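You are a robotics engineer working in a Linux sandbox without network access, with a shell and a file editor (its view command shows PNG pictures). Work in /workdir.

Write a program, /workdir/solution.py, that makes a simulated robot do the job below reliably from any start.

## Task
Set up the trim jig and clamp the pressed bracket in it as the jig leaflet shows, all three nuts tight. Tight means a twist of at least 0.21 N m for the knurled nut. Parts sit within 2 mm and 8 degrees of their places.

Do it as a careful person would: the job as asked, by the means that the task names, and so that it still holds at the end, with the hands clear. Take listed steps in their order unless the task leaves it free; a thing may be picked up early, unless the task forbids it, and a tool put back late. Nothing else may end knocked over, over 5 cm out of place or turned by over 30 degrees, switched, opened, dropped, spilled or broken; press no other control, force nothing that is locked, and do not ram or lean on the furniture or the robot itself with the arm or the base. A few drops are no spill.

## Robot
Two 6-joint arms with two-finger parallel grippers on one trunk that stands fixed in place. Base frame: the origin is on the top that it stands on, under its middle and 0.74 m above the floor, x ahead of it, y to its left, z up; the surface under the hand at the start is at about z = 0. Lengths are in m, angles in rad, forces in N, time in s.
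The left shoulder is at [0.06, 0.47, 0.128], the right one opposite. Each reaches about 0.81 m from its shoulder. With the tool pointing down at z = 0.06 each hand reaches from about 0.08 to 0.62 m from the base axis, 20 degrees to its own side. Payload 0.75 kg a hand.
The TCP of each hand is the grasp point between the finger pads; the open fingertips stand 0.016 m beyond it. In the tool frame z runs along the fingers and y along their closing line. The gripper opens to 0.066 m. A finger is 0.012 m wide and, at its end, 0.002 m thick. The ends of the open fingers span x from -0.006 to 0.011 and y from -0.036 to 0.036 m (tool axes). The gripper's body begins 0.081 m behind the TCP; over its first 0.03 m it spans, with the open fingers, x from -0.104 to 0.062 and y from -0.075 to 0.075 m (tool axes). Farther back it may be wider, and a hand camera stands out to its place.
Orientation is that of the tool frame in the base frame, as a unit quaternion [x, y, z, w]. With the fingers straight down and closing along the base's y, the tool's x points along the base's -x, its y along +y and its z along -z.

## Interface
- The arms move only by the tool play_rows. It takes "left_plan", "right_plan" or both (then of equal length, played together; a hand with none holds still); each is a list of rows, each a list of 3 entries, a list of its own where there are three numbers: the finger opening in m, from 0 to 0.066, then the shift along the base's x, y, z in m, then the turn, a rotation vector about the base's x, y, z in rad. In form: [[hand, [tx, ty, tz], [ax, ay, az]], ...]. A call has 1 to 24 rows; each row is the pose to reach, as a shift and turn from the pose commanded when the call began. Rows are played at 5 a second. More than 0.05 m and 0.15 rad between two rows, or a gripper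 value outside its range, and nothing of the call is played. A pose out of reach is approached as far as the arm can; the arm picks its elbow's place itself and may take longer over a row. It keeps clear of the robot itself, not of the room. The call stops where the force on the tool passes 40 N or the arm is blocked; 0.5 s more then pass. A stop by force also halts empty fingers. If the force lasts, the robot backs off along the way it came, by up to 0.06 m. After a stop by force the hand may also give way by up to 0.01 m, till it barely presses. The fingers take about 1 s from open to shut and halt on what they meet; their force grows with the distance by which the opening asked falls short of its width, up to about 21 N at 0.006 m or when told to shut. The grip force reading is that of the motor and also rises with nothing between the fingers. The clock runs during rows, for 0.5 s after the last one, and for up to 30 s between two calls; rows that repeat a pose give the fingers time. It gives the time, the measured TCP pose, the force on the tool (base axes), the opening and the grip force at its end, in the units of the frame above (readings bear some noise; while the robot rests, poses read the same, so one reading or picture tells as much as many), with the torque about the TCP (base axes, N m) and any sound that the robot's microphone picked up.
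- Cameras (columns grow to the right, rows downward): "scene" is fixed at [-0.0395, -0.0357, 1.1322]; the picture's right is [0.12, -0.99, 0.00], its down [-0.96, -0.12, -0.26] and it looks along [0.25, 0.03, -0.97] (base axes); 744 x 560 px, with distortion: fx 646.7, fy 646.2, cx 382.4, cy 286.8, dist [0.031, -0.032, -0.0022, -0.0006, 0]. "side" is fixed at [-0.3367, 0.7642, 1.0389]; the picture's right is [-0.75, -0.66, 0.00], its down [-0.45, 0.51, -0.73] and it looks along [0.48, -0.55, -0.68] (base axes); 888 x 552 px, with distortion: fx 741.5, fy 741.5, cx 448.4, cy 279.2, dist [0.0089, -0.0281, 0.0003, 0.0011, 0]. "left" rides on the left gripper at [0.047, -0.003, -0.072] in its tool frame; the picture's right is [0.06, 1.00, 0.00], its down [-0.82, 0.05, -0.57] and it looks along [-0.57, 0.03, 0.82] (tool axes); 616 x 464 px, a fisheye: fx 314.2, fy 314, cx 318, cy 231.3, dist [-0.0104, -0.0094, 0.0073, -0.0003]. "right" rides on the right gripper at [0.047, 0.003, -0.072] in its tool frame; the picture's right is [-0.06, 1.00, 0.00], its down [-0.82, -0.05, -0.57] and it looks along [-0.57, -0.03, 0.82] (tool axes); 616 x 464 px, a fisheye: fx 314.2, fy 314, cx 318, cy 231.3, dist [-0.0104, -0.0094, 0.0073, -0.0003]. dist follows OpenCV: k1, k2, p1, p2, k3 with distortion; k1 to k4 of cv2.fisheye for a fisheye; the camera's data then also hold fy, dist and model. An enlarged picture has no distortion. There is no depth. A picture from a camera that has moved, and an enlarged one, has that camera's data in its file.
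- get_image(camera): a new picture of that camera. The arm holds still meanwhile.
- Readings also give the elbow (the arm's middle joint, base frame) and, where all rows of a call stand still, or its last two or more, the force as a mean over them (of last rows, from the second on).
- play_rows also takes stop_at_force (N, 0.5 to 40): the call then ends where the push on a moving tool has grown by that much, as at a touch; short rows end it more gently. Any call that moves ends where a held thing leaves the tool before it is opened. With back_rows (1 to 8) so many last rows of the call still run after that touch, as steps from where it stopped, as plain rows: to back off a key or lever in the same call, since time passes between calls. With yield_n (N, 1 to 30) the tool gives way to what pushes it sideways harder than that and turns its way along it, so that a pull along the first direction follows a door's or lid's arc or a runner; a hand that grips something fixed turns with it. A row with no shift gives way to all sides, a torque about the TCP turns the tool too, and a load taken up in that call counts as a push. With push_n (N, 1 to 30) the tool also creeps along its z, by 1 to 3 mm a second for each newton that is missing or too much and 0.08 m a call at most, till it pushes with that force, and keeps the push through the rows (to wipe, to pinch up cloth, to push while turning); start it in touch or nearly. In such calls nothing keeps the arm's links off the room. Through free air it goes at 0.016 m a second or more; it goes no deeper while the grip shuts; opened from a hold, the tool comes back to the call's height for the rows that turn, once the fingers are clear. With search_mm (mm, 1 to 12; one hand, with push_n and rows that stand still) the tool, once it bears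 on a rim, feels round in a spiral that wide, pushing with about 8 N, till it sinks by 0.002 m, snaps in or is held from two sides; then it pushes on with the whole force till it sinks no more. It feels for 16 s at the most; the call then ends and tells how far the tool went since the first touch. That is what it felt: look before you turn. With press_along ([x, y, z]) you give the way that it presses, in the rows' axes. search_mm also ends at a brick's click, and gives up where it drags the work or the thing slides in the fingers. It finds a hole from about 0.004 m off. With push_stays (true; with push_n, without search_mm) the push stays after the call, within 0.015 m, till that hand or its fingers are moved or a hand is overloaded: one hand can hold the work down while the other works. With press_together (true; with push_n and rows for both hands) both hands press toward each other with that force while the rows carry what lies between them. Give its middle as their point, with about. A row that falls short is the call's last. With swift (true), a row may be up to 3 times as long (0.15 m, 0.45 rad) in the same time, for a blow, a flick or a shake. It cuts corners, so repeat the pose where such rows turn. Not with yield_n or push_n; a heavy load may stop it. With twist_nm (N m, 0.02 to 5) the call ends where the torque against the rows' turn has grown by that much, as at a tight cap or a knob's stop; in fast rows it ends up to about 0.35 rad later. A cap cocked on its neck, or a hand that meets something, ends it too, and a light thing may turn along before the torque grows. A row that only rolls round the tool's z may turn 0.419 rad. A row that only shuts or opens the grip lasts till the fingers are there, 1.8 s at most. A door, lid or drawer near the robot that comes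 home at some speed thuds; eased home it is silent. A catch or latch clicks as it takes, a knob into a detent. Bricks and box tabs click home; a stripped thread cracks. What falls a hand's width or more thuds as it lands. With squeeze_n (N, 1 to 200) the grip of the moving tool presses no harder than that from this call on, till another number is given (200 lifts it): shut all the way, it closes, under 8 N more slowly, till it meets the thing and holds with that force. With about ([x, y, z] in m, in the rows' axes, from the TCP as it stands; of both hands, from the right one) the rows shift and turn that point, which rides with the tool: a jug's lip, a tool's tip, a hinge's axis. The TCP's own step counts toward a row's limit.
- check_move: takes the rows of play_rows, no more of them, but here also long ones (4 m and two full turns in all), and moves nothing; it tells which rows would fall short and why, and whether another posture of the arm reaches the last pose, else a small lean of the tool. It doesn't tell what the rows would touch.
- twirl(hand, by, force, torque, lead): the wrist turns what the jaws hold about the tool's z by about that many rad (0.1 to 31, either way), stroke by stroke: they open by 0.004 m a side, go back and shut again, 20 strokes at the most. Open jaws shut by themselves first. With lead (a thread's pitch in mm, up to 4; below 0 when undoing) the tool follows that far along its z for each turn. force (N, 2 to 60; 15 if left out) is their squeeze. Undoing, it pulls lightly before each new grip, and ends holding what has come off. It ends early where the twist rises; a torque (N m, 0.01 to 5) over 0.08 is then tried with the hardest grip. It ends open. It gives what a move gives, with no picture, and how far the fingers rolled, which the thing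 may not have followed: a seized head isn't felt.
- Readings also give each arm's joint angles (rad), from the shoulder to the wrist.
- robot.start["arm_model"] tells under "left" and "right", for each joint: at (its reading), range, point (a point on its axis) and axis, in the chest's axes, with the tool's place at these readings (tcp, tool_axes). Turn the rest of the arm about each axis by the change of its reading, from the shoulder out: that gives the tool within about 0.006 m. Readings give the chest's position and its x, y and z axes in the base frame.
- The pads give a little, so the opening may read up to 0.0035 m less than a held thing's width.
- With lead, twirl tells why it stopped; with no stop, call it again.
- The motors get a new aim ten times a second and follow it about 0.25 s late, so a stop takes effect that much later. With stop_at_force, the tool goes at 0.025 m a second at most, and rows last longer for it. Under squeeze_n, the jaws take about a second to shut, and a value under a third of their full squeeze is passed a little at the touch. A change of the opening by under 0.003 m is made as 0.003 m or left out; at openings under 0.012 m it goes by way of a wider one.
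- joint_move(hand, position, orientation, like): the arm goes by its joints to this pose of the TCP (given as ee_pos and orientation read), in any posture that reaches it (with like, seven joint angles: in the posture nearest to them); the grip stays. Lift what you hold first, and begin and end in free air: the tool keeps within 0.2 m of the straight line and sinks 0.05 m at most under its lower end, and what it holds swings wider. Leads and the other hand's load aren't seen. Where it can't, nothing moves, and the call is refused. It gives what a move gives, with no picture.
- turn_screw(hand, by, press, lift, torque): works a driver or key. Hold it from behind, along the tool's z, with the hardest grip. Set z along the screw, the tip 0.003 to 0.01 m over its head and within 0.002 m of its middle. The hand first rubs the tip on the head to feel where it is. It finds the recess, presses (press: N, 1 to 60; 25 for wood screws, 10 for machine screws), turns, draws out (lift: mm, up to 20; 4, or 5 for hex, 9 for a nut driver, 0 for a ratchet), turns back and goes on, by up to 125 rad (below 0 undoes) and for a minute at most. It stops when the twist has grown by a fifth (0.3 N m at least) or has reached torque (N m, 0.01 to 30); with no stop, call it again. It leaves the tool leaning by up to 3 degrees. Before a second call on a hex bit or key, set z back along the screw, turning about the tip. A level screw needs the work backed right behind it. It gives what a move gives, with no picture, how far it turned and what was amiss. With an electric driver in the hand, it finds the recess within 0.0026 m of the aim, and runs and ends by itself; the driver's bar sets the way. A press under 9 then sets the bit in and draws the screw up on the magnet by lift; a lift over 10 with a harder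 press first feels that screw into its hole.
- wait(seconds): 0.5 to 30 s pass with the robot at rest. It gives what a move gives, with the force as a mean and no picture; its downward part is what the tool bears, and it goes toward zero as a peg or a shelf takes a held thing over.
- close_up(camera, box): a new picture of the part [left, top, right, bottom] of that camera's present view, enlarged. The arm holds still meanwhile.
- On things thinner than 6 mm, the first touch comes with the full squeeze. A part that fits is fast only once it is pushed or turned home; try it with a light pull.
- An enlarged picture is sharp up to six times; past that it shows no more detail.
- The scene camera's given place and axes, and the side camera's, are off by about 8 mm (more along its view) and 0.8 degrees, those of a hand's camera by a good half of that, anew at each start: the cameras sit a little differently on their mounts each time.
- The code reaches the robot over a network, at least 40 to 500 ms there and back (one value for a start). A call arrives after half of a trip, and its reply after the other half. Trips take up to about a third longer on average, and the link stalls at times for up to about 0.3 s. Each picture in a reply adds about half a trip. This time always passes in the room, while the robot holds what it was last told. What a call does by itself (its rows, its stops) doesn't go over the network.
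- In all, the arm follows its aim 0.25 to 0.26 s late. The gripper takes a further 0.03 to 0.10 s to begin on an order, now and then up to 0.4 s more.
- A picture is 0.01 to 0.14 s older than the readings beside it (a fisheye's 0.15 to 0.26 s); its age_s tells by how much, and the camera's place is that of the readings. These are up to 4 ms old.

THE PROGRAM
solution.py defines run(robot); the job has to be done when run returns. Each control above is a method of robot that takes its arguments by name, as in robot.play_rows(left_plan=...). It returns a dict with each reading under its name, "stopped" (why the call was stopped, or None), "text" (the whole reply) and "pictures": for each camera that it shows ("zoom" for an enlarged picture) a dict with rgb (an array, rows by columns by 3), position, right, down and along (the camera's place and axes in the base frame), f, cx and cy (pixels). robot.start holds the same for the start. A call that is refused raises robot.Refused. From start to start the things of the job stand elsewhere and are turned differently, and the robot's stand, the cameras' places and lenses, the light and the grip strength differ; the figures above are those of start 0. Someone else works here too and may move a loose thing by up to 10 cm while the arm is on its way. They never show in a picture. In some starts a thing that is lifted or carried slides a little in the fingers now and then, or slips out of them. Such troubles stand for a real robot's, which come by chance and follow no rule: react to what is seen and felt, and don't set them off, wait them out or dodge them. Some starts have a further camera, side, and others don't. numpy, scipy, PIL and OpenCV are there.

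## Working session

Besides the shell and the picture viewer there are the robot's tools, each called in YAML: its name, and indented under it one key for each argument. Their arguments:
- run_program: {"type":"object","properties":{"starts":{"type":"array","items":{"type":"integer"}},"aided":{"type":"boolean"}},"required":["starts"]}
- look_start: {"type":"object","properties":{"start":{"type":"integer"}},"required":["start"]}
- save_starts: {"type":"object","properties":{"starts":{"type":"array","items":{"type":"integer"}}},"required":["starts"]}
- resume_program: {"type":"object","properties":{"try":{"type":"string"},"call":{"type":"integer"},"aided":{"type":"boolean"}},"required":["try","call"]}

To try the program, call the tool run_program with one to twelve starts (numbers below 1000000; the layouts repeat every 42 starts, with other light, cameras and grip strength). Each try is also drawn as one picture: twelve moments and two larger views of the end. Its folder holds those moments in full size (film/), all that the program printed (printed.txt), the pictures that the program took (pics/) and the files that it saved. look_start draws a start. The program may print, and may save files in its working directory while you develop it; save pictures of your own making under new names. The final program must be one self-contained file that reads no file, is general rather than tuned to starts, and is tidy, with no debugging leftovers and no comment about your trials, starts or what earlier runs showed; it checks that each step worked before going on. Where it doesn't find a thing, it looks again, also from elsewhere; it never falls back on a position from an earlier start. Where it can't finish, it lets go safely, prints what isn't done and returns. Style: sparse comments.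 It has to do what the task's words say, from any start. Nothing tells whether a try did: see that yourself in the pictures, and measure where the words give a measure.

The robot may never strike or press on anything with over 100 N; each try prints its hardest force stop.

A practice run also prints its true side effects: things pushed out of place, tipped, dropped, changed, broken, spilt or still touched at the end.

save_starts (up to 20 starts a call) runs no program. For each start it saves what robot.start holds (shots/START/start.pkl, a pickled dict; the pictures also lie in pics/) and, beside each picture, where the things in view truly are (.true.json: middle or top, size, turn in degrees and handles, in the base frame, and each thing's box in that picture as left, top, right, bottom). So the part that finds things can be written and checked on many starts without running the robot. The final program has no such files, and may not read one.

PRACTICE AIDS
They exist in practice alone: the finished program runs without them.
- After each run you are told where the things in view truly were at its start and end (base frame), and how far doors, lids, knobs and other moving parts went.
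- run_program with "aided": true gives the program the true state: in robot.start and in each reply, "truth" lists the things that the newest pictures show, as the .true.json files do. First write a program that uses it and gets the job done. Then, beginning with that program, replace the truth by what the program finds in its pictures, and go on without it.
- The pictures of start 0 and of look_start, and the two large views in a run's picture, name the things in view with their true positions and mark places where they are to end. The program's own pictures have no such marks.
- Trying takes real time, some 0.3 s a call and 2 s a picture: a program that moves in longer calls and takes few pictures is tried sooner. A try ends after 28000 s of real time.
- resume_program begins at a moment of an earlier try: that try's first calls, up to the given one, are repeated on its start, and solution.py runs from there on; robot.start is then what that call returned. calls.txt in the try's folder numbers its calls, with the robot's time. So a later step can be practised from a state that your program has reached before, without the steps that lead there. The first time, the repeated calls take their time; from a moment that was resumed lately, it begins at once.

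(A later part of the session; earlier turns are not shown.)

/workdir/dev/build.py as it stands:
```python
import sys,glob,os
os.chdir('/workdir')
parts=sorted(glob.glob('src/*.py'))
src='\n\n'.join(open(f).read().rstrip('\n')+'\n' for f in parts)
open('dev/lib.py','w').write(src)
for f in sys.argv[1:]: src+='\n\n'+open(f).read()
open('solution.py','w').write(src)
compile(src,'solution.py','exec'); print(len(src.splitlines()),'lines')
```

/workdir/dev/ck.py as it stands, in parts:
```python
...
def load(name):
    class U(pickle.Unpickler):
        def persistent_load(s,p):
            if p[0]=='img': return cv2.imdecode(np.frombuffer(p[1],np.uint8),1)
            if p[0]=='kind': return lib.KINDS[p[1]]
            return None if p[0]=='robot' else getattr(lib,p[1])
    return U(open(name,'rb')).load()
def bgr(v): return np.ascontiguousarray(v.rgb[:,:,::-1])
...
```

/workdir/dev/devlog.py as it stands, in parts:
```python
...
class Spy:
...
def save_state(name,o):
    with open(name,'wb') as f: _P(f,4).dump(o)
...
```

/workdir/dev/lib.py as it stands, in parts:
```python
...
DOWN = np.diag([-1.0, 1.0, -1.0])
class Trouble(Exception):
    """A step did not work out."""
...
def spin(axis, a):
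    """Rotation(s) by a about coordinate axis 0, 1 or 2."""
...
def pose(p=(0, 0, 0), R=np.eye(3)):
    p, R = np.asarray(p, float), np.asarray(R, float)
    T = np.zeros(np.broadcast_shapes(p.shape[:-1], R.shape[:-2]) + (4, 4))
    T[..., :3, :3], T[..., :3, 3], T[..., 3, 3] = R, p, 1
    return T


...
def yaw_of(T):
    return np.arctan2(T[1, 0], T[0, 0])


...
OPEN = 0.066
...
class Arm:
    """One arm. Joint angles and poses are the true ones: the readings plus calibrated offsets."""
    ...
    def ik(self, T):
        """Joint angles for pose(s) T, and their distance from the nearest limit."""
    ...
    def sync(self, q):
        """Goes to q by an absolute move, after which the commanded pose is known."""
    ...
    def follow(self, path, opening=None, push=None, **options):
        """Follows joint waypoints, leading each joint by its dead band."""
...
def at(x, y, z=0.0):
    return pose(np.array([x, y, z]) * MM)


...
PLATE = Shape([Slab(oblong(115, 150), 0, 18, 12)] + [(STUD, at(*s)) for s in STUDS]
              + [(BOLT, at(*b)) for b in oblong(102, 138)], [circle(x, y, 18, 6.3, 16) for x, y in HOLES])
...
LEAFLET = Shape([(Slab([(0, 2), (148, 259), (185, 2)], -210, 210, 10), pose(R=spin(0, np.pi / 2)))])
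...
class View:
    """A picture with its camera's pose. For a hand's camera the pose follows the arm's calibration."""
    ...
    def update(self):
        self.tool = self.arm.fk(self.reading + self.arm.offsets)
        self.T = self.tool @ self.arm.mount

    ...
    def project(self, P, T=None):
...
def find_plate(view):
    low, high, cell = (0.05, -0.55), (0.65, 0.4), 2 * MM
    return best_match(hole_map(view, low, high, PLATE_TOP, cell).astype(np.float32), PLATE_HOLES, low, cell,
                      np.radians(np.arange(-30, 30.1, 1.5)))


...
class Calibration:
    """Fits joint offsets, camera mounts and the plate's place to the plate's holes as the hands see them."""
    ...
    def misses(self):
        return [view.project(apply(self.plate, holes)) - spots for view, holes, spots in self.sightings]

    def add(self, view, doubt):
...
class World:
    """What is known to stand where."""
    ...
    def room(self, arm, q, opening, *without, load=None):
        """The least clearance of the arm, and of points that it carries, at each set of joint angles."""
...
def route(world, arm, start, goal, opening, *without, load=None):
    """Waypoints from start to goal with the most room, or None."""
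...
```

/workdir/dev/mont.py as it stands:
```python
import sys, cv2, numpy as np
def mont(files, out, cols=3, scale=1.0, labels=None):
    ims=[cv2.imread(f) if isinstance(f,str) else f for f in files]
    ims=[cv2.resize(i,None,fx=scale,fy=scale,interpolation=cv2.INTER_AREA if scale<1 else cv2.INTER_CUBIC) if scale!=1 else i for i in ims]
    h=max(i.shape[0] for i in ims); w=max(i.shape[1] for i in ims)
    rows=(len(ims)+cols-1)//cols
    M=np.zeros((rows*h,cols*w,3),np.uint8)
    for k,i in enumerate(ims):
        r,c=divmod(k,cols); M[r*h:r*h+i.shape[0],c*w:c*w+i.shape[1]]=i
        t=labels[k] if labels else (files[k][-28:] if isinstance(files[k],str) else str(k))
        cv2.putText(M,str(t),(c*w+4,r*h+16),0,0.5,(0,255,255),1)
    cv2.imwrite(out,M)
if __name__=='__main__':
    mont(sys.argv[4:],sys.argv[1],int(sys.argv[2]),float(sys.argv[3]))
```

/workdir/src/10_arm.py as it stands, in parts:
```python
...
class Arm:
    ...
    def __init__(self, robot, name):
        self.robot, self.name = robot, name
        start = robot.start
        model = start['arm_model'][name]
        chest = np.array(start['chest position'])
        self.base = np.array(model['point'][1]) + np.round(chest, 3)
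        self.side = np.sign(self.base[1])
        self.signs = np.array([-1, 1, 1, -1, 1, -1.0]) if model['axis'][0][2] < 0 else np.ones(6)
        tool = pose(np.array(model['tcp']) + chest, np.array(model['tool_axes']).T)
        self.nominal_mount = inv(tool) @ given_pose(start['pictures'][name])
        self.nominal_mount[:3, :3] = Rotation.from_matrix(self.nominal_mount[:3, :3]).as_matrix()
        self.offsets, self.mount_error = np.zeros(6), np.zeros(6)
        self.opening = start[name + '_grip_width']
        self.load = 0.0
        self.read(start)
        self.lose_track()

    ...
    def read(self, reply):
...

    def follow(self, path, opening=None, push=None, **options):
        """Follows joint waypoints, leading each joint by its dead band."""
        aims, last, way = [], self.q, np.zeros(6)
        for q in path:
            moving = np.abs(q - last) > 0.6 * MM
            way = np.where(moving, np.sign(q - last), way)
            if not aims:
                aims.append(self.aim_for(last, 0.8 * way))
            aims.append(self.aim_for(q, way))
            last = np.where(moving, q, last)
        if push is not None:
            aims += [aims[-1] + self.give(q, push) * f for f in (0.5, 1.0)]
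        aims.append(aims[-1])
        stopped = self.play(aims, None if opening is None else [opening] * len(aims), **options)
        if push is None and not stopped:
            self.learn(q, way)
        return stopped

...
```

View /workdir/start0/pics/000_scene.png

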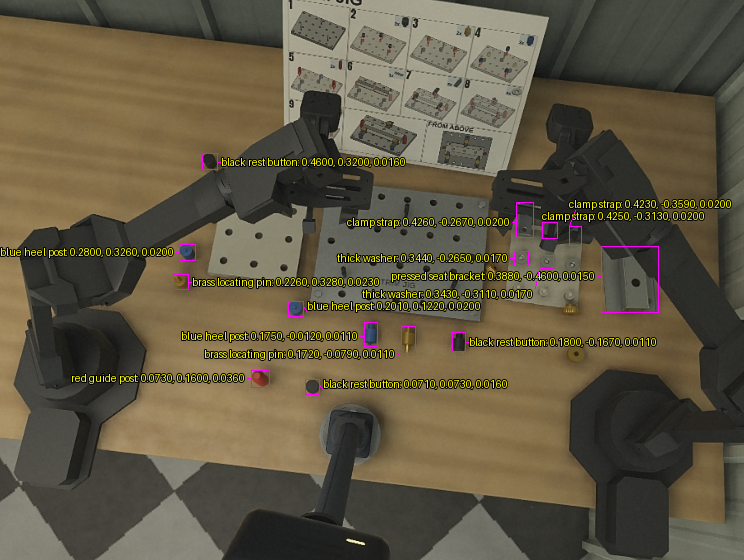

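```bash
cd /workdir; cat > src/60_cell.py <<'EOF'
# ---------------------------------------------------------------- the robot at its table

# Offset from the plate's middle (x, y toward the arm's side, z), then the tool's yaw, pitch and roll.
CALIBRATION_POSES = [(0, 0.10, 0.22, 0, 0, 0), (0, 0.10, 0.16, -1.2, 0, 0), (0, 0.06, 0.14, 1.2, 0, 0),
                     (0, 0.06, 0.14, 2.6, 0, 0), (-0.04, 0, 0.135, 0, -0.5, 0), (0, 0.10, 0.135, 0, 0, 0.5),
                     (-0.03, 0.12, 0.135, -0.5, 0, -0.5), (0, 0.14, 0.18, 0.5, 0.2, 0), (0, 0.04, 0.18, -0.6, -0.3, 0.3)]
# Bearing from the shoulder toward the table's middle, distance, the tool's yaw and its backward lean.
SURVEY_POSES = [(44, 0.42, 90, 15), (62, 0.42, 90, 15), (80, 0.42, 90, 15), (60, 0.25, 0, 25), (25, 0.39, 0, 22),
                (5, 0.39, 0, 22), (15, 0.24, 0, 25), (8, 0.30, -90, 15), (33, 0.30, -90, 15), (58, 0.30, -90, 15),
                (83, 0.30, -90, 15)]


class Cell:
    """Moves the arms about and takes pictures with them."""

    def __init__(self, robot):
        self.robot = robot
        self.arms = [Arm(robot, 'left'), Arm(robot, 'right')]
        self.world = World(self.arms)
        self.busy = None

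    @staticmethod
    def home(arm):
        return arm.ik(pose(arm.base * (1, 1, 0) + (0.22, 0, 0.25), DOWN))[0]

    def travel(self, arm, q, opening=None, held=None, load=None):
        if self.busy not in (None, arm):
            other, self.busy = self.busy, None
            self.travel(other, self.home(other))
        self.busy = arm
        path = route(self.world, arm, arm.q, q, max(arm.opening, opening or 0), held, load=load)
        if path is None:
            raise Trouble('no free way for the %s arm' % arm.name)
        stopped = arm.follow(path, opening)
        if stopped:
            raise Trouble('the %s arm was stopped: %s' % (arm.name, stopped))

    def look(self, arm):
        return View(self.robot.get_image(camera=arm.name)['pictures'][arm.name], arm)

    def zoom(self, view, points, margin=12):
        """An enlarged picture of these points, from where the view was taken."""
        uv = view.project(np.reshape(points, (-1, 3)))
        half = int(np.clip(np.ptp(uv, axis=0).max() / 2 + margin, 50, view.size[1] / 2 - 1))
        u, v = np.clip((uv.min(0) + uv.max(0)) / 2, half, view.size - half).astype(int).tolist()
        reply = self.robot.close_up(camera=view.arm.name, box=[u - half, v - half, u + half, v + half])
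        return View(reply['pictures']['zoom'], view.arm)

    def calibrate(self):
        for arm in self.arms:
            arm.sync(self.home(arm))
        score, plate = find_plate(View(self.robot.get_image(camera='scene')['pictures']['scene']))
        calibration, views = Calibration(self.arms, plate), []
        self.world.fixtures = {PLATE: plate, LEAFLET: plate @ at(180, 0)}
        for arm in self.arms:
            used = 0
            for dx, dy, z, yaw, pitch, roll in CALIBRATION_POSES:
                p = calibration.plate[:3, 3] + (dx, dy * arm.side, z)
                A = spin(2, np.arctan2(*(p - arm.base)[1::-1]))
                R = A @ spin(0, roll) @ spin(1, pitch) @ spin(2, yaw * arm.side) @ DOWN
                q, margin = arm.ik(pose(p - np.arange(0, 0.2, 0.01)[:, None] * A[:, 0], R))
                self.travel(arm, q[(margin > 0).argmax()])
                views.append(self.look(arm))
                used += calibration.add(views[-1], 0.2 if used < 2 else 0.1)
                if used == 7:
                    break
            if used < 4:
                raise Trouble('the %s camera does not find the plate' % arm.name)
            views += self.survey(arm)
        self.world.fixtures[PLATE] = calibration.plate
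        for view in views:
            view.update()
        self.calibration = calibration
        return views

    def survey(self, arm, height=0.22):
        views = []
        for bearing, distance, yaw, lean in SURVEY_POSES:
            A = spin(2, np.radians(-arm.side * bearing))
            R = A @ spin(2, np.radians(-arm.side * yaw)) @ spin(1, np.radians(lean)) @ DOWN
            q, margin = arm.ik(pose(arm.base * (1, 1, 0) + A[:, 0] * distance + height * Z, R))
            if margin > 0 and self.world.room(arm, q, OPEN)[0] > 0.015:
                self.travel(arm, q)
                views.append(self.look(arm))
        return views
EOF
cat > dev/x4.py <<'EOF'
def run(robot):
    robot=Spy(robot); t=time.process_time()
    c=Cell(robot); views=c.calibrate()
    for a in c.arms: c.travel(a,c.home(a))
    sc=View(robot.get_image(camera='scene')['pictures']['scene'])
    print('n',len(views),len(c.calibration.sightings),'calls',robot.n,'cpu',time.process_time()-t,np.array([np.median(np.linalg.norm(m,axis=1)) for m in c.calibration.misses()]).max(),c.world.plate[:2,3]*1e3,np.degrees(yaw_of(c.world.plate)))
    for v in views: v.cache={}
    save_state('ck.pkl',(c,views,sc,robot.truth))
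EOF
python3 dev/build.py dev/devlog.py dev/x4.py; sed -i 's/        if type(o).__name__==.Kind. : return (.kind.,o.name)/        if type(o).__name__=="Kind" : return ("kind",o.name)\n        if isinstance(o,Shape): return ("cls",[k for k,x in globals().items() if x is o][0])/' dev/devlog.py; python3 dev/build.py dev/devlog.py dev/x4.py; grep -n Shape dev/devlog.py
```

```text
1057 lines
1058 lines
26:        if isinstance(o,Shape): return ("cls",[k for k,x in globals().items() if x is o][0])
```

run_program:
  starts: [1,0,19,24]
  aided: true

```text
start 1: the program ran to its end; ended at 118 s after 85 calls; force stops 0; side effects: none; picture: runs/018_start1/film.png
truly, at the start (base frame, m): black rest button middle [0.079, 0.245, 0.016], turned 57.0 degrees; black rest button middle [0.351, 0.403, 0.016], turned -81.0 degrees; black rest button middle [0.489, 0.317, 0.016], turned 169.0 degrees; brass locating pin middle [0.091, 0.024, 0.023], turned -134.0 degrees; brass locating pin middle [0.179, 0.368, 0.023], turned -147.0 degrees; red guide post middle [0.421, 0.34, 0.036], turned 57.0 degrees; red guide post middle [0.475, 0.085, 0.036], turned 115.0 degrees; blue heel post middle [0.172, 0.197, 0.02], turned 61.0 degrees; blue heel post middle [0.225, 0.398, 0.02], turned -175.0 degrees; blue heel post middle [0.222, 0.302, 0.02], turned 36.0 degrees; pressed seat bracket middle [0.414, -0.508, 0.015], turned 22.0 degrees; clamp strap middle [0.431, -0.277, 0.02], turned -99.0 degrees; thick washer middle [0.35, -0.264, 0.017], turned -99.0 degrees; clamp strap middle [0.424, -0.322, 0.02], turned -99.0 degrees; thick washer middle [0.343, -0.309, 0.017], turned -99.0 degrees; clamp strap middle [0.416, -0.368, 0.02], turned -99.0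 degrees
truly, at the end (base frame, m): black rest button middle [0.079, 0.245, 0.016], turned 57.0 degrees; black rest button middle [0.351, 0.403, 0.016], turned -81.0 degrees; black rest button middle [0.489, 0.317, 0.016], turned 169.0 degrees; brass locating pin middle [0.091, 0.024, 0.023], turned -134.0 degrees; brass locating pin middle [0.179, 0.368, 0.023], turned -147.0 degrees; red guide post middle [0.421, 0.34, 0.036], turned 57.0 degrees; red guide post middle [0.475, 0.085, 0.036], turned 115.0 degrees; blue heel post middle [0.172, 0.197, 0.02], turned 61.0 degrees; blue heel post middle [0.225, 0.398, 0.02], turned -175.0 degrees; blue heel post middle [0.222, 0.302, 0.02], turned 36.0 degrees; pressed seat bracket middle [0.414, -0.508, 0.015], turned 22.0 degrees; clamp strap middle [0.431, -0.277, 0.02], turned -99.0 degrees; thick washer middle [0.35, -0.264, 0.017], turned -99.0 degrees; clamp strap middle [0.424, -0.322, 0.02], turned -99.0 degrees; thick washer middle [0.343, -0.309, 0.017], turned -99.0 degrees; clamp strap middle [0.416, -0.368, 0.02], turned -99.0 degrees
n 38 13 calls 85 cpu 3.3668273769999995 1.4043218344028807 [333.59 -50.11] 0.1471801187655719

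start 0: the program ran to its end; ended at 113 s after 81 calls; force stops 0; side effects: none; picture: runs/018_start0/film.png
truly, at the start (base frame, m): black rest button middle [0.46, 0.32, 0.016], turned -40.0 degrees; black rest button middle [0.071, 0.073, 0.016], turned 11.0 degrees; black rest button middle [0.18, -0.167, 0.011], turned 89.0 degrees; brass locating pin middle [0.226, 0.328, 0.023], turned -148.0 degrees; brass locating pin middle [0.172, -0.079, 0.011], turned 92.0 degrees; red guide post middle [0.073, 0.16, 0.036], turned -53.0 degrees; red guide post middle [0.47, 0.097, 0.036], turned 90.0 degrees; blue heel post middle [0.28, 0.326, 0.02], turned -140.0 degrees; blue heel post middle [0.201, 0.122, 0.02], turned 98.0 degrees; blue heel post middle [0.175, -0.012, 0.011], turned -89.0 degrees; pressed seat bracket middle [0.388, -0.46, 0.015], turned -175.0 degrees; clamp strap middle [0.426, -0.267, 0.02], turned -92.0 degrees; thick washer middle [0.344, -0.265, 0.017], turned -92.0 degrees; clamp strap middle [0.425, -0.313, 0.02], turned -92.0 degrees; thick washer middle [0.343, -0.311, 0.017], turned -92.0 degrees; clamp strap middle [0.423, -0.359, 0.02], turned -92.0 degrees
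truly, at the end (base frame, m): black rest button middle [0.46, 0.32, 0.016], turned -40.0 degrees; black rest button middle [0.071, 0.073, 0.016], turned 11.0 degrees; black rest button middle [0.18, -0.167, 0.011], turned 89.0 degrees; brass locating pin middle [0.226, 0.328, 0.023], turned -148.0 degrees; brass locating pin middle [0.172, -0.079, 0.011], turned 92.0 degrees; red guide post middle [0.073, 0.16, 0.036], turned -53.0 degrees; red guide post middle [0.47, 0.097, 0.036], turned 90.0 degrees; blue heel post middle [0.28, 0.326, 0.02], turned -140.0 degrees; blue heel post middle [0.201, 0.122, 0.02], turned 98.0 degrees; blue heel post middle [0.175, -0.012, 0.011], turned -89.0 degrees; pressed seat bracket middle [0.388, -0.46, 0.015], turned -175.0 degrees; clamp strap middle [0.426, -0.267, 0.02], turned -92.0 degrees; thick washer middle [0.344, -0.265, 0.017], turned -92.0 degrees; clamp strap middle [0.425, -0.313, 0.02], turned -92.0 degrees; thick washer middle [0.343, -0.311, 0.017], turned -92.0 degrees; clamp strap middle [0.423, -0.359, 0.02], turned -92.0 degrees
n 36 14 calls 81 cpu 2.967457869 0.6609920616587273 [338.57 -44.54] 0.43386221352399984

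start 19: the program crashed; ended at 5 s after 4 calls; force stops 0; side effects: none; picture: runs/018_start19/film.png
truly, at the start (base frame, m): black rest button middle [0.142, 0.113, 0.016], turned -61.0 degrees; black rest button middle [0.424, 0.065, 0.016], turned -38.0 degrees; black rest button middle [0.192, 0.183, 0.016], turned -91.0 degrees; brass locating pin middle [0.428, 0.28, 0.011], turned -180.0 degrees; brass locating pin middle [0.303, -0.1, 0.029], turned -11.0 degrees; red guide post middle [0.323, 0.27, 0.036], turned 64.0 degrees; red guide post middle [0.153, 0.226, 0.036], turned 72.0 degrees; blue heel post middle [0.54, 0.184, 0.02], turned -42.0 degrees; blue heel post middle [0.371, 0.277, 0.02], turned 122.0 degrees; blue heel post middle [0.188, 0.054, 0.02], turned 159.0 degrees; pressed seat bracket middle [0.336, -0.571, 0.015], turned 173.0 degrees; clamp strap middle [0.386, -0.33, 0.02], turned -84.0 degrees; thick washer middle [0.304, -0.339, 0.017], turned -84.0 degrees; clamp strap middle [0.391, -0.376, 0.02], turned -84.0 degrees; thick washer middle [0.309, -0.384, 0.017], turned -84.0 degrees; clamp strap middle [0.395, -0.422, 0.02], turned -84.0 degrees
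truly, at the end (base frame, m): black rest button middle [0.142, 0.113, 0.016], turned -61.0 degrees; black rest button middle [0.424, 0.065, 0.016], turned -38.0 degrees; black rest button middle [0.192, 0.183, 0.016], turned -91.0 degrees; brass locating pin middle [0.428, 0.28, 0.011], turned -180.0 degrees; brass locating pin middle [0.303, -0.1, 0.029], turned -11.0 degrees; red guide post middle [0.323, 0.27, 0.036], turned 64.0 degrees; red guide post middle [0.153, 0.226, 0.036], turned 72.0 degrees; blue heel post middle [0.54, 0.184, 0.02], turned -42.0 degrees; blue heel post middle [0.371, 0.277, 0.02], turned 122.0 degrees; blue heel post middle [0.188, 0.054, 0.02], turned 159.0 degrees; pressed seat bracket middle [0.336, -0.571, 0.015], turned 173.0 degrees; clamp strap middle [0.386, -0.33, 0.02], turned -84.0 degrees; thick washer middle [0.304, -0.339, 0.017], turned -84.0 degrees; clamp strap middle [0.391, -0.376, 0.02], turned -84.0 degrees; thick washer middle [0.309, -0.384, 0.017], turned -84.0 degrees; clamp strap middle [0.395, -0.422, 0.02], turned -84.0 degrees
Traceback (most recent call last):
  File "solution.py", line 1053, in run
    c=Cell(robot); views=c.calibrate()
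                         ~~~~~~~~~~~^^
  File "solution.py", line 987, in calibrate
    self.travel(arm, q[(margin > 0).argmax()])
    ~~~~~~~~~~~^^^^^^^^^^^^^^^^^^^^^^^^^^^^^^^
  File "solution.py", line 959, in travel
    stopped = arm.follow(path, opening)
  File "solution.py", line 252, in follow
    stopped = self.play(aims, None if opening is None else [opening] * len(aims), **options)
  File "solution.py", line 226, in play
    self.read(self.robot.play_rows(**{self.name + '_plan': rows}, **options))
              ~~~~~~~~~~~~~~~~~~~~^^^^^^^^^^^^^^^^^^^^^^^^^^^^^^^^^^^^^^^^^^
  File "solution.py", line 1019, in g
    r=f(**a); s.n+=1
Refused: 0.0661 is not a number from 0 to 0.066

start 24: the program ran to its end; ended at 118 s after 83 calls; force stops 0; side effects: none; picture: runs/018_start24/film.png
truly, at the start (base frame, m): black rest button middle [0.136, 0.05, 0.016], turned 88.0 degrees; black rest button middle [0.269, 0.016, 0.015], turned -9.0 degrees; black rest button middle [0.12, -0.017, 0.016], turned -65.0 degrees; brass locating pin middle [0.513, 0.153, 0.023], turned -148.0 degrees; brass locating pin middle [0.481, -0.145, 0.023], turned -73.0 degrees; red guide post middle [0.201, 0.102, 0.036], turned -28.0 degrees; red guide post middle [0.451, 0.016, 0.036], turned 31.0 degrees; blue heel post middle [0.479, -0.025, 0.02], turned 11.0 degrees; blue heel post middle [0.167, -0.034, 0.02], turned -80.0 degrees; blue heel post middle [0.382, 0.108, 0.027], turned 109.0 degrees; pressed seat bracket middle [0.301, -0.651, 0.015], turned -4.0 degrees; clamp strap middle [0.412, -0.343, 0.02], turned -90.0 degrees; thick washer middle [0.33, -0.344, 0.017], turned -90.0 degrees; clamp strap middle [0.413, -0.389, 0.02],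 turned -90.0 degrees; thick washer middle [0.331, -0.39, 0.017], turned -90.0 degrees; clamp strap middle [0.413, -0.435, 0.02], turned -90.0 degrees
truly, at the end (base frame, m): black rest button middle [0.136, 0.05, 0.016], turned 88.0 degrees; black rest button middle [0.269, 0.016, 0.015], turned -9.0 degrees; black rest button middle [0.12, -0.017, 0.016], turned -65.0 degrees; brass locating pin middle [0.513, 0.153, 0.023], turned -148.0 degrees; brass locating pin middle [0.481, -0.145, 0.023], turned -73.0 degrees; red guide post middle [0.201, 0.102, 0.036], turned -28.0 degrees; red guide post middle [0.451, 0.016, 0.036], turned 31.0 degrees; blue heel post middle [0.479, -0.025, 0.02], turned 11.0 degrees; blue heel post middle [0.167, -0.034, 0.02], turned -80.0 degrees; blue heel post middle [0.382, 0.108, 0.027], turned 109.0 degrees; pressed seat bracket middle [0.301, -0.651, 0.015], turned -4.0 degrees; clamp strap middle [0.412, -0.343, 0.02], turned -90.0 degrees; thick washer middle [0.33, -0.344, 0.017], turned -90.0 degrees; clamp strap middle [0.413, -0.389, 0.02], turned -90.0 degrees; thick washer middle [0.331, -0.39, 0.017], turned -90.0 degrees; clamp strap middle [0.413, -0.435, 0.02], turned -90.0 degrees
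n 37 14 calls 83 cpu 2.9768674400000004 1.096125364103342 [ 341.18 -146.77] 0.1815177734729318
```

```bash
cd /workdir; sed -i "s/self.opening = start\[name + '_grip_width'\]/self.opening = min(start[name + '_grip_width'], OPEN)/" src/10_arm.py; python3 dev/build.py dev/devlog.py dev/x4.py; cd dev; cat > m7.py <<'EOF'
from ck import *
import sys
c,views,sc,tr=load(sys.argv[1])
print(np.array([np.median(np.linalg.norm(m,axis=1)) for m in c.calibration.misses()]))
mont([bgr(v) for v in views],'../v/m1.png',7,0.46)
EOF
python3 m7.py ../runs/018_start1/ck.pkl; python3 m7.py ../runs/018_start24/ck.pkl;  python3 m7.py ../runs/018_start0/ck.pkl
```

```text
1058 lines
[0.4  1.4  0.44 0.74 0.51 0.74 0.48 1.22 0.29 0.61 0.19 0.46 0.3 ]
[0.21 0.29 0.23 0.59 0.66 0.95 1.1  0.6  0.28 0.33 0.4  0.62 0.46 0.34]
[0.2  0.25 0.18 0.3  0.31 0.22 0.31 0.1  0.66 0.39 0.58 0.35 0.47 0.42]
```

View /workdir/v/m1.png

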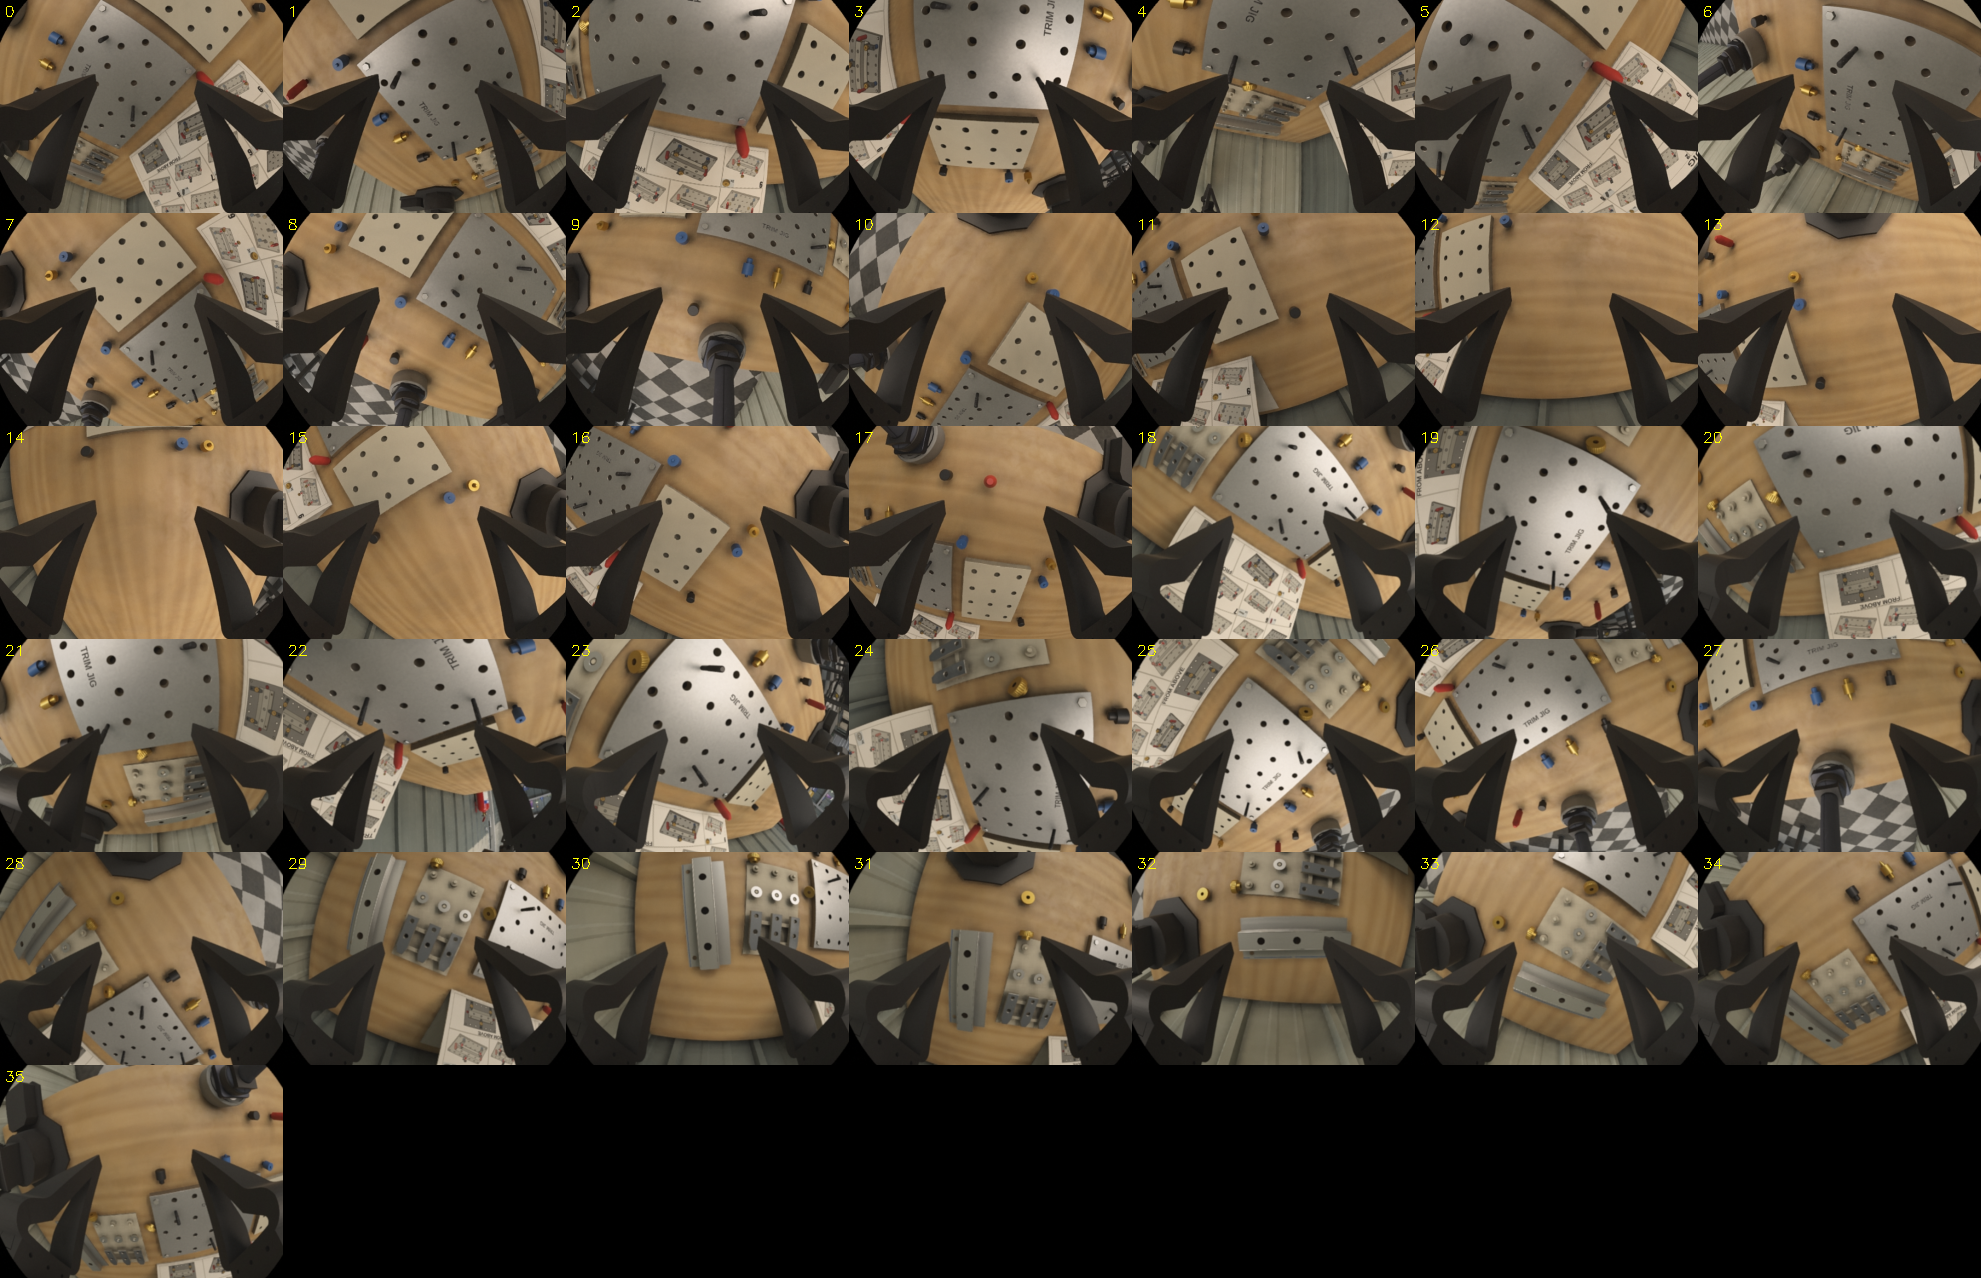

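```bash
cd /workdir; python3 - <<'EOF'
import re
s=open('src/10_arm.py').read()
s=s.replace("def follow(self, path, opening=None, push=None, **options):","def follow(self, path, opening=None, push=None, rest=1, **options):")
s=s.replace("        aims.append(aims[-1])\n","        aims += [aims[-1]] * rest\n")
open('src/10_arm.py','w').write(s)
s=open('src/60_cell.py').read()
s=s.replace("arm.follow(path, opening)","arm.follow(path, opening, rest=4)")
s=s.replace("""        return View(self.robot.get_image(camera=arm.name)['pictures'][arm.name], arm)
""","""        reply = self.robot.get_image(camera=arm.name)
        arm.read(reply)
        return View(reply['pictures'][arm.name], arm)
""")
open('src/60_cell.py','w').write(s)
EOF
python3 dev/build.py dev/devlog.py dev/x4.py
```

```text
1060 lines
```

run_program:
  starts: [1,19,24,8,31,37]
  aided: true

```text
start 1: the program crashed; ended at 8 s after 5 calls; force stops 0; side effects: none; picture: runs/019_start1/film.png
truly, at the start (base frame, m): black rest button middle [0.079, 0.245, 0.016], turned 57.0 degrees; black rest button middle [0.351, 0.403, 0.016], turned -81.0 degrees; black rest button middle [0.489, 0.317, 0.016], turned 169.0 degrees; brass locating pin middle [0.091, 0.024, 0.023], turned -134.0 degrees; brass locating pin middle [0.179, 0.368, 0.023], turned -147.0 degrees; red guide post middle [0.421, 0.34, 0.036], turned 57.0 degrees; red guide post middle [0.475, 0.085, 0.036], turned 115.0 degrees; blue heel post middle [0.172, 0.197, 0.02], turned 61.0 degrees; blue heel post middle [0.225, 0.398, 0.02], turned -175.0 degrees; blue heel post middle [0.222, 0.302, 0.02], turned 36.0 degrees; pressed seat bracket middle [0.414, -0.508, 0.015], turned 22.0 degrees; clamp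 strap middle [0.431, -0.277, 0.02], turned -99.0 degrees; thick washer middle [0.35, -0.264, 0.017], turned -99.0 degrees; clamp strap middle [0.424, -0.322, 0.02], turned -99.0 degrees; thick washer middle [0.343, -0.309, 0.017], turned -99.0 degrees; clamp strap middle [0.416, -0.368, 0.02], turned -99.0 degrees
truly, at the end (base frame, m): black rest button middle [0.079, 0.245, 0.016], turned 57.0 degrees; black rest button middle [0.351, 0.403, 0.016], turned -81.0 degrees; black rest button middle [0.489, 0.317, 0.016], turned 169.0 degrees; brass locating pin middle [0.091, 0.024, 0.023], turned -134.0 degrees; brass locating pin middle [0.179, 0.368, 0.023], turned -147.0 degrees; red guide post middle [0.421, 0.34, 0.036], turned 57.0 degrees; red guide post middle [0.475, 0.085, 0.036], turned 115.0 degrees; blue heel post middle [0.172, 0.197, 0.02], turned 61.0 degrees; blue heel post middle [0.225, 0.398, 0.02], turned -175.0 degrees; blue heel post middle [0.222, 0.302, 0.02], turned 36.0 degrees; pressed seat bracket middle [0.414, -0.508, 0.015], turned 22.0 degrees; clamp strap middle [0.431, -0.277, 0.02], turned -99.0 degrees; thick washer middle [0.35, -0.264, 0.017], turned -99.0 degrees; clamp strap middle [0.424, -0.322, 0.02], turned -99.0 degrees; thick washer middle [0.343, -0.309, 0.017], turned -99.0 degrees; clamp strap middle [0.416, -0.368, 0.02], turned -99.0 degrees
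Traceback (most recent call last):
  File "solution.py", line 1055, in run
    c=Cell(robot); views=c.calibrate()
                         ~~~~~~~~~~~^^
  File "solution.py", line 990, in calibrate
    views.append(self.look(arm))
                 ~~~~~~~~~^^^^^
  File "solution.py", line 965, in look
    arm.read(reply)
    ~~~~~~~~^^^^^^^
  File "solution.py", line 168, in read
    q = np.delete(reply[self.name + '_joint angles'], 2) * self.signs
                  ~~~~~^^^^^^^^^^^^^^^^^^^^^^^^^^^^^
KeyError: 'left_joint angles'

start 19: the program crashed; ended at 9 s after 5 calls; force stops 0; side effects: none; picture: runs/019_start19/film.png
truly, at the start (base frame, m): black rest button middle [0.142, 0.113, 0.016], turned -61.0 degrees; black rest button middle [0.424, 0.065, 0.016], turned -38.0 degrees; black rest button middle [0.192, 0.183, 0.016], turned -91.0 degrees; brass locating pin middle [0.428, 0.28, 0.011], turned -180.0 degrees; brass locating pin middle [0.303, -0.1, 0.029], turned -11.0 degrees; red guide post middle [0.323, 0.27, 0.036], turned 64.0 degrees; red guide post middle [0.153, 0.226, 0.036], turned 72.0 degrees; blue heel post middle [0.54, 0.184, 0.02], turned -42.0 degrees; blue heel post middle [0.371, 0.277, 0.02], turned 122.0 degrees; blue heel post middle [0.188, 0.054, 0.02], turned 159.0 degrees; pressed seat bracket middle [0.336, -0.571, 0.015], turned 173.0 degrees; clamp strap middle [0.386, -0.33, 0.02], turned -84.0 degrees; thick washer middle [0.304, -0.339, 0.017], turned -84.0 degrees; clamp strap middle [0.391, -0.376, 0.02], turned -84.0 degrees; thick washer middle [0.309, -0.384, 0.017], turned -84.0 degrees; clamp strap middle [0.395, -0.422, 0.02], turned -84.0 degrees
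truly, at the end (base frame, m): black rest button middle [0.142, 0.113, 0.016], turned -61.0 degrees; black rest button middle [0.424, 0.065, 0.016], turned -38.0 degrees; black rest button middle [0.192, 0.183, 0.016], turned -91.0 degrees; brass locating pin middle [0.428, 0.28, 0.011], turned -180.0 degrees; brass locating pin middle [0.303, -0.1, 0.029], turned -11.0 degrees; red guide post middle [0.323, 0.27, 0.036], turned 64.0 degrees; red guide post middle [0.153, 0.226, 0.036], turned 72.0 degrees; blue heel post middle [0.54, 0.184, 0.02], turned -42.0 degrees; blue heel post middle [0.371, 0.277, 0.02], turned 122.0 degrees; blue heel post middle [0.188, 0.054, 0.02], turned 159.0 degrees; pressed seat bracket middle [0.336, -0.571, 0.015], turned 173.0 degrees; clamp strap middle [0.386, -0.33, 0.02], turned -84.0 degrees; thick washer middle [0.304, -0.339, 0.017], turned -84.0 degrees; clamp strap middle [0.391, -0.376, 0.02], turned -84.0 degrees; thick washer middle [0.309, -0.384, 0.017], turned -84.0 degrees; clamp strap middle [0.395, -0.422, 0.02], turned -84.0 degrees
Traceback (most recent call last):
  File "solution.py", line 1055, in run
    c=Cell(robot); views=c.calibrate()
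                         ~~~~~~~~~~~^^
  File "solution.py", line 990, in calibrate
    views.append(self.look(arm))
                 ~~~~~~~~~^^^^^
  File "solution.py", line 965, in look
    arm.read(reply)
    ~~~~~~~~^^^^^^^
  File "solution.py", line 168, in read
    q = np.delete(reply[self.name + '_joint angles'], 2) * self.signs
                  ~~~~~^^^^^^^^^^^^^^^^^^^^^^^^^^^^^
KeyError: 'left_joint angles'

start 24: the program crashed; ended at 7 s after 5 calls; force stops 0; side effects: none; picture: runs/019_start24/film.png
truly, at the start (base frame, m): black rest button middle [0.136, 0.05, 0.016], turned 88.0 degrees; black rest button middle [0.269, 0.016, 0.015], turned -9.0 degrees; black rest button middle [0.12, -0.017, 0.016], turned -65.0 degrees; brass locating pin middle [0.513, 0.153, 0.023], turned -148.0 degrees; brass locating pin middle [0.481, -0.145, 0.023], turned -73.0 degrees; red guide post middle [0.201, 0.102, 0.036], turned -28.0 degrees; red guide post middle [0.451, 0.016, 0.036], turned 31.0 degrees; blue heel post middle [0.479, -0.025, 0.02], turned 11.0 degrees; blue heel post middle [0.167, -0.034, 0.02], turned -80.0 degrees; blue heel post middle [0.382, 0.108, 0.027], turned 109.0 degrees; pressed seat bracket middle [0.301, -0.651, 0.015], turned -4.0 degrees; clamp strap middle [0.412, -0.343, 0.02], turned -90.0 degrees; thick washer middle [0.33, -0.344, 0.017], turned -90.0 degrees; clamp strap middle [0.413, -0.389, 0.02], turned -90.0 degrees; thick washer middle [0.331, -0.39, 0.017], turned -90.0 degrees; clamp strap middle [0.413, -0.435, 0.02], turned -90.0 degrees
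truly, at the end (base frame, m): black rest button middle [0.136, 0.05, 0.016], turned 88.0 degrees; black rest button middle [0.269, 0.016, 0.015], turned -9.0 degrees; black rest button middle [0.12, -0.017, 0.016], turned -65.0 degrees; brass locating pin middle [0.513, 0.153, 0.023], turned -148.0 degrees; brass locating pin middle [0.481, -0.145, 0.023], turned -73.0 degrees; red guide post middle [0.201, 0.102, 0.036], turned -28.0 degrees; red guide post middle [0.451, 0.016, 0.036], turned 31.0 degrees; blue heel post middle [0.479, -0.025, 0.02], turned 11.0 degrees; blue heel post middle [0.167, -0.034, 0.02], turned -80.0 degrees; blue heel post middle [0.382, 0.108, 0.027], turned 109.0 degrees; pressed seat bracket middle [0.301, -0.651, 0.015], turned -4.0 degrees; clamp strap middle [0.412, -0.343, 0.02], turned -90.0 degrees; thick washer middle [0.33, -0.344, 0.017], turned -90.0 degrees; clamp strap middle [0.413, -0.389, 0.02], turned -90.0 degrees; thick washer middle [0.331, -0.39, 0.017], turned -90.0 degrees; clamp strap middle [0.413, -0.435, 0.02], turned -90.0 degrees
Traceback (most recent call last):
  File "solution.py", line 1055, in run
    c=Cell(robot); views=c.calibrate()
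                         ~~~~~~~~~~~^^
  File "solution.py", line 990, in calibrate
    views.append(self.look(arm))
                 ~~~~~~~~~^^^^^
  File "solution.py", line 965, in look
    arm.read(reply)
    ~~~~~~~~^^^^^^^
  File "solution.py", line 168, in read
    q = np.delete(reply[self.name + '_joint angles'], 2) * self.signs
                  ~~~~~^^^^^^^^^^^^^^^^^^^^^^^^^^^^^
KeyError: 'left_joint angles'

start 8: the program crashed; ended at 8 s after 5 calls; force stops 0; side effects: none; picture: runs/019_start8/film.png
truly, at the start (base frame, m): black rest button middle [0.31, 0.411, 0.016], turned 89.0 degrees; black rest button middle [0.242, 0.178, 0.023], turned -169.0 degrees; black rest button middle [0.536, 0.325, 0.016], turned 151.0 degrees; brass locating pin middle [0.29, 0.31, 0.023], turned 51.0 degrees; brass locating pin middle [0.479, 0.096, 0.015], turned 103.0 degrees; red guide post middle [0.092, 0.096, 0.036], turned 131.0 degrees; red guide post middle [0.181, 0.383, 0.036], turned -86.0 degrees; blue heel post middle [0.485, 0.221, 0.02], turned -75.0 degrees; blue heel post middle [0.501, 0.277, 0.02], turned -51.0 degrees; blue heel post middle [0.09, 0.032, 0.02], turned 81.0 degrees; pressed seat bracket middle [0.435, -0.497, 0.015], turned -118.0 degrees; clamp strap middle [0.411, -0.245, 0.02], turned -91.0 degrees; thick washer middle [0.329, -0.244, 0.017], turned -91.0 degrees; clamp strap middle [0.41, -0.291, 0.02], turned -91.0 degrees; thick washer middle [0.328, -0.29, 0.017], turned -91.0 degrees; clamp strap middle [0.409, -0.337, 0.02], turned -91.0 degrees
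truly, at the end (base frame, m): black rest button middle [0.31, 0.411, 0.016], turned 89.0 degrees; black rest button middle [0.242, 0.178, 0.023], turned -169.0 degrees; black rest button middle [0.536, 0.325, 0.016], turned 151.0 degrees; brass locating pin middle [0.29, 0.31, 0.023], turned 51.0 degrees; brass locating pin middle [0.479, 0.096, 0.015], turned 103.0 degrees; red guide post middle [0.092, 0.096, 0.036], turned 131.0 degrees; red guide post middle [0.181, 0.383, 0.036], turned -86.0 degrees; blue heel post middle [0.485, 0.221, 0.02], turned -75.0 degrees; blue heel post middle [0.501, 0.277, 0.02], turned -51.0 degrees; blue heel post middle [0.09, 0.032, 0.02], turned 81.0 degrees; pressed seat bracket middle [0.435, -0.497, 0.015], turned -118.0 degrees; clamp strap middle [0.411, -0.245, 0.02], turned -91.0 degrees; thick washer middle [0.329, -0.244, 0.017], turned -91.0 degrees; clamp strap middle [0.41, -0.291, 0.02], turned -91.0 degrees; thick washer middle [0.328, -0.29, 0.017], turned -91.0 degrees; clamp strap middle [0.409, -0.337, 0.02], turned -91.0 degrees
Traceback (most recent call last):
  File "solution.py", line 1055, in run
    c=Cell(robot); views=c.calibrate()
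                         ~~~~~~~~~~~^^
  File "solution.py", line 990, in calibrate
    views.append(self.look(arm))
                 ~~~~~~~~~^^^^^
  File "solution.py", line 965, in look
    arm.read(reply)
    ~~~~~~~~^^^^^^^
  File "solution.py", line 168, in read
    q = np.delete(reply[self.name + '_joint angles'], 2) * self.signs
                  ~~~~~^^^^^^^^^^^^^^^^^^^^^^^^^^^^^
KeyError: 'left_joint angles'

start 31: the program crashed; ended at 8 s after 5 calls; force stops 0; side effects: none; picture: runs/019_start31/film.png
truly, at the start (base frame, m): black rest button middle [0.439, 0.113, 0.016], turned -26.0 degrees; black rest button middle [0.157, 0.352, 0.016], turned 142.0 degrees; black rest button middle [0.382, 0.293, 0.022], turned -176.0 degrees; brass locating pin middle [0.373, 0.388, 0.023], turned 31.0 degrees; brass locating pin middle [0.587, 0.257, 0.023], turned 54.0 degrees; red guide post middle [0.29, 0.093, 0.028], turned -179.0 degrees; red guide post middle [0.488, 0.18, 0.01], turned -41.0 degrees; blue heel post middle [0.266, 0.385, 0.02], turned 90.0 degrees; blue heel post middle [0.201, 0.187, 0.02], turned -53.0 degrees; blue heel post middle [0.207, 0.317, 0.02], turned -139.0 degrees; pressed seat bracket middle [0.418, -0.479, 0.015], turned -175.0 degrees; clamp strap middle [0.436, -0.276, 0.02], turned -91.0 degrees; thick washer middle [0.354, -0.274, 0.017], turned -91.0 degrees; clamp strap middle [0.435, -0.322, 0.02], turned -91.0 degrees; thick washer middle [0.353, -0.32, 0.017], turned -91.0 degrees; clamp strap middle [0.434, -0.368, 0.02], turned -91.0 degrees
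truly, at the end (base frame, m): black rest button middle [0.439, 0.113, 0.016], turned -26.0 degrees; black rest button middle [0.157, 0.352, 0.016], turned 142.0 degrees; black rest button middle [0.382, 0.293, 0.022], turned -176.0 degrees; brass locating pin middle [0.373, 0.388, 0.023], turned 31.0 degrees; brass locating pin middle [0.587, 0.257, 0.023], turned 54.0 degrees; red guide post middle [0.29, 0.093, 0.028], turned -179.0 degrees; red guide post middle [0.488, 0.18, 0.01], turned -41.0 degrees; blue heel post middle [0.266, 0.385, 0.02], turned 90.0 degrees; blue heel post middle [0.201, 0.187, 0.02], turned -53.0 degrees; blue heel post middle [0.207, 0.317, 0.02], turned -139.0 degrees; pressed seat bracket middle [0.418, -0.479, 0.015], turned -175.0 degrees; clamp strap middle [0.436, -0.276, 0.02], turned -91.0 degrees; thick washer middle [0.354, -0.274, 0.017], turned -91.0 degrees; clamp strap middle [0.435, -0.322, 0.02], turned -91.0 degrees; thick washer middle [0.353, -0.32, 0.017], turned -91.0 degrees; clamp strap middle [0.434, -0.368, 0.02], turned -91.0 degrees
Traceback (most recent call last):
  File "solution.py", line 1055, in run
    c=Cell(robot); views=c.calibrate()
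                         ~~~~~~~~~~~^^
  File "solution.py", line 990, in calibrate
    views.append(self.look(arm))
                 ~~~~~~~~~^^^^^
  File "solution.py", line 965, in look
    arm.read(reply)
    ~~~~~~~~^^^^^^^
  File "solution.py", line 168, in read
    q = np.delete(reply[self.name + '_joint angles'], 2) * self.signs
                  ~~~~~^^^^^^^^^^^^^^^^^^^^^^^^^^^^^
KeyError: 'left_joint angles'

start 37: the program crashed; ended at 9 s after 5 calls; force stops 0; side effects: none; picture: runs/019_start37/film.png
truly, at the start (base frame, m): black rest button middle [0.28, 0.268, 0.016], turned 37.0 degrees; black rest button middle [0.211, 0.137, 0.016], turned -19.0 degrees; black rest button middle [0.398, 0.226, 0.016], turned 124.0 degrees; brass locating pin middle [0.138, -0.125, 0.023], turned 137.0 degrees; brass locating pin middle [0.104, 0.197, 0.023], turned 54.0 degrees; red guide post middle [0.499, 0.142, 0.036], turned -133.0 degrees; red guide post middle [0.382, 0.162, 0.043], turned -73.0 degrees; blue heel post middle [0.551, 0.103, 0.02], turned 53.0 degrees; blue heel post middle [0.186, 0.086, 0.02], turned 68.0 degrees; blue heel post middle [0.466, -0.094, 0.02], turned -47.0 degrees; pressed seat bracket middle [0.454, -0.57, 0.015], turned -168.0 degrees; clamp strap middle [0.357, -0.365, 0.02], turned -93.0 degrees; thick washer middle [0.275, -0.361, 0.017], turned -93.0 degrees; clamp strap middle [0.354, -0.411, 0.02], turned -93.0 degrees; thick washer middle [0.273, -0.407, 0.017], turned -93.0 degrees; clamp strap middle [0.352, -0.457, 0.02], turned -93.0 degrees
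truly, at the end (base frame, m): black rest button middle [0.28, 0.268, 0.016], turned 37.0 degrees; black rest button middle [0.211, 0.137, 0.016], turned -19.0 degrees; black rest button middle [0.398, 0.226, 0.016], turned 124.0 degrees; brass locating pin middle [0.138, -0.125, 0.023], turned 137.0 degrees; brass locating pin middle [0.104, 0.197, 0.023], turned 54.0 degrees; red guide post middle [0.499, 0.142, 0.036], turned -133.0 degrees; red guide post middle [0.382, 0.162, 0.043], turned -73.0 degrees; blue heel post middle [0.551, 0.103, 0.02], turned 53.0 degrees; blue heel post middle [0.186, 0.086, 0.02], turned 68.0 degrees; blue heel post middle [0.466, -0.094, 0.02], turned -47.0 degrees; pressed seat bracket middle [0.454, -0.57, 0.015], turned -168.0 degrees; clamp strap middle [0.357, -0.365, 0.02], turned -93.0 degrees; thick washer middle [0.275, -0.361, 0.017], turned -93.0 degrees; clamp strap middle [0.354, -0.411, 0.02], turned -93.0 degrees; thick washer middle [0.273, -0.407, 0.017], turned -93.0 degrees; clamp strap middle [0.352, -0.457, 0.02], turned -93.0 degrees
Traceback (most recent call last):
  File "solution.py", line 1055, in run
    c=Cell(robot); views=c.calibrate()
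                         ~~~~~~~~~~~^^
  File "solution.py", line 990, in calibrate
    views.append(self.look(arm))
                 ~~~~~~~~~^^^^^
  File "solution.py", line 965, in look
    arm.read(reply)
    ~~~~~~~~^^^^^^^
  File "solution.py", line 168, in read
    q = np.delete(reply[self.name + '_joint angles'], 2) * self.signs
                  ~~~~~^^^^^^^^^^^^^^^^^^^^^^^^^^^^^
KeyError: 'left_joint angles'
```

```bash
cd /workdir; python3 - <<'EOF'
s=open('src/60_cell.py').read()
s=s.replace("""        reply = self.robot.get_image(camera=arm.name)
        arm.read(reply)
        return View(reply['pictures'][arm.name], arm)
""","""        view = View(self.robot.get_image(camera=arm.name)['pictures'][arm.name], arm)
        arm.reading = view.reading
        return view
""")
open('src/60_cell.py','w').write(s)
EOF
python3 dev/build.py dev/devlog.py dev/x4.py
```

```text
1060 lines
```

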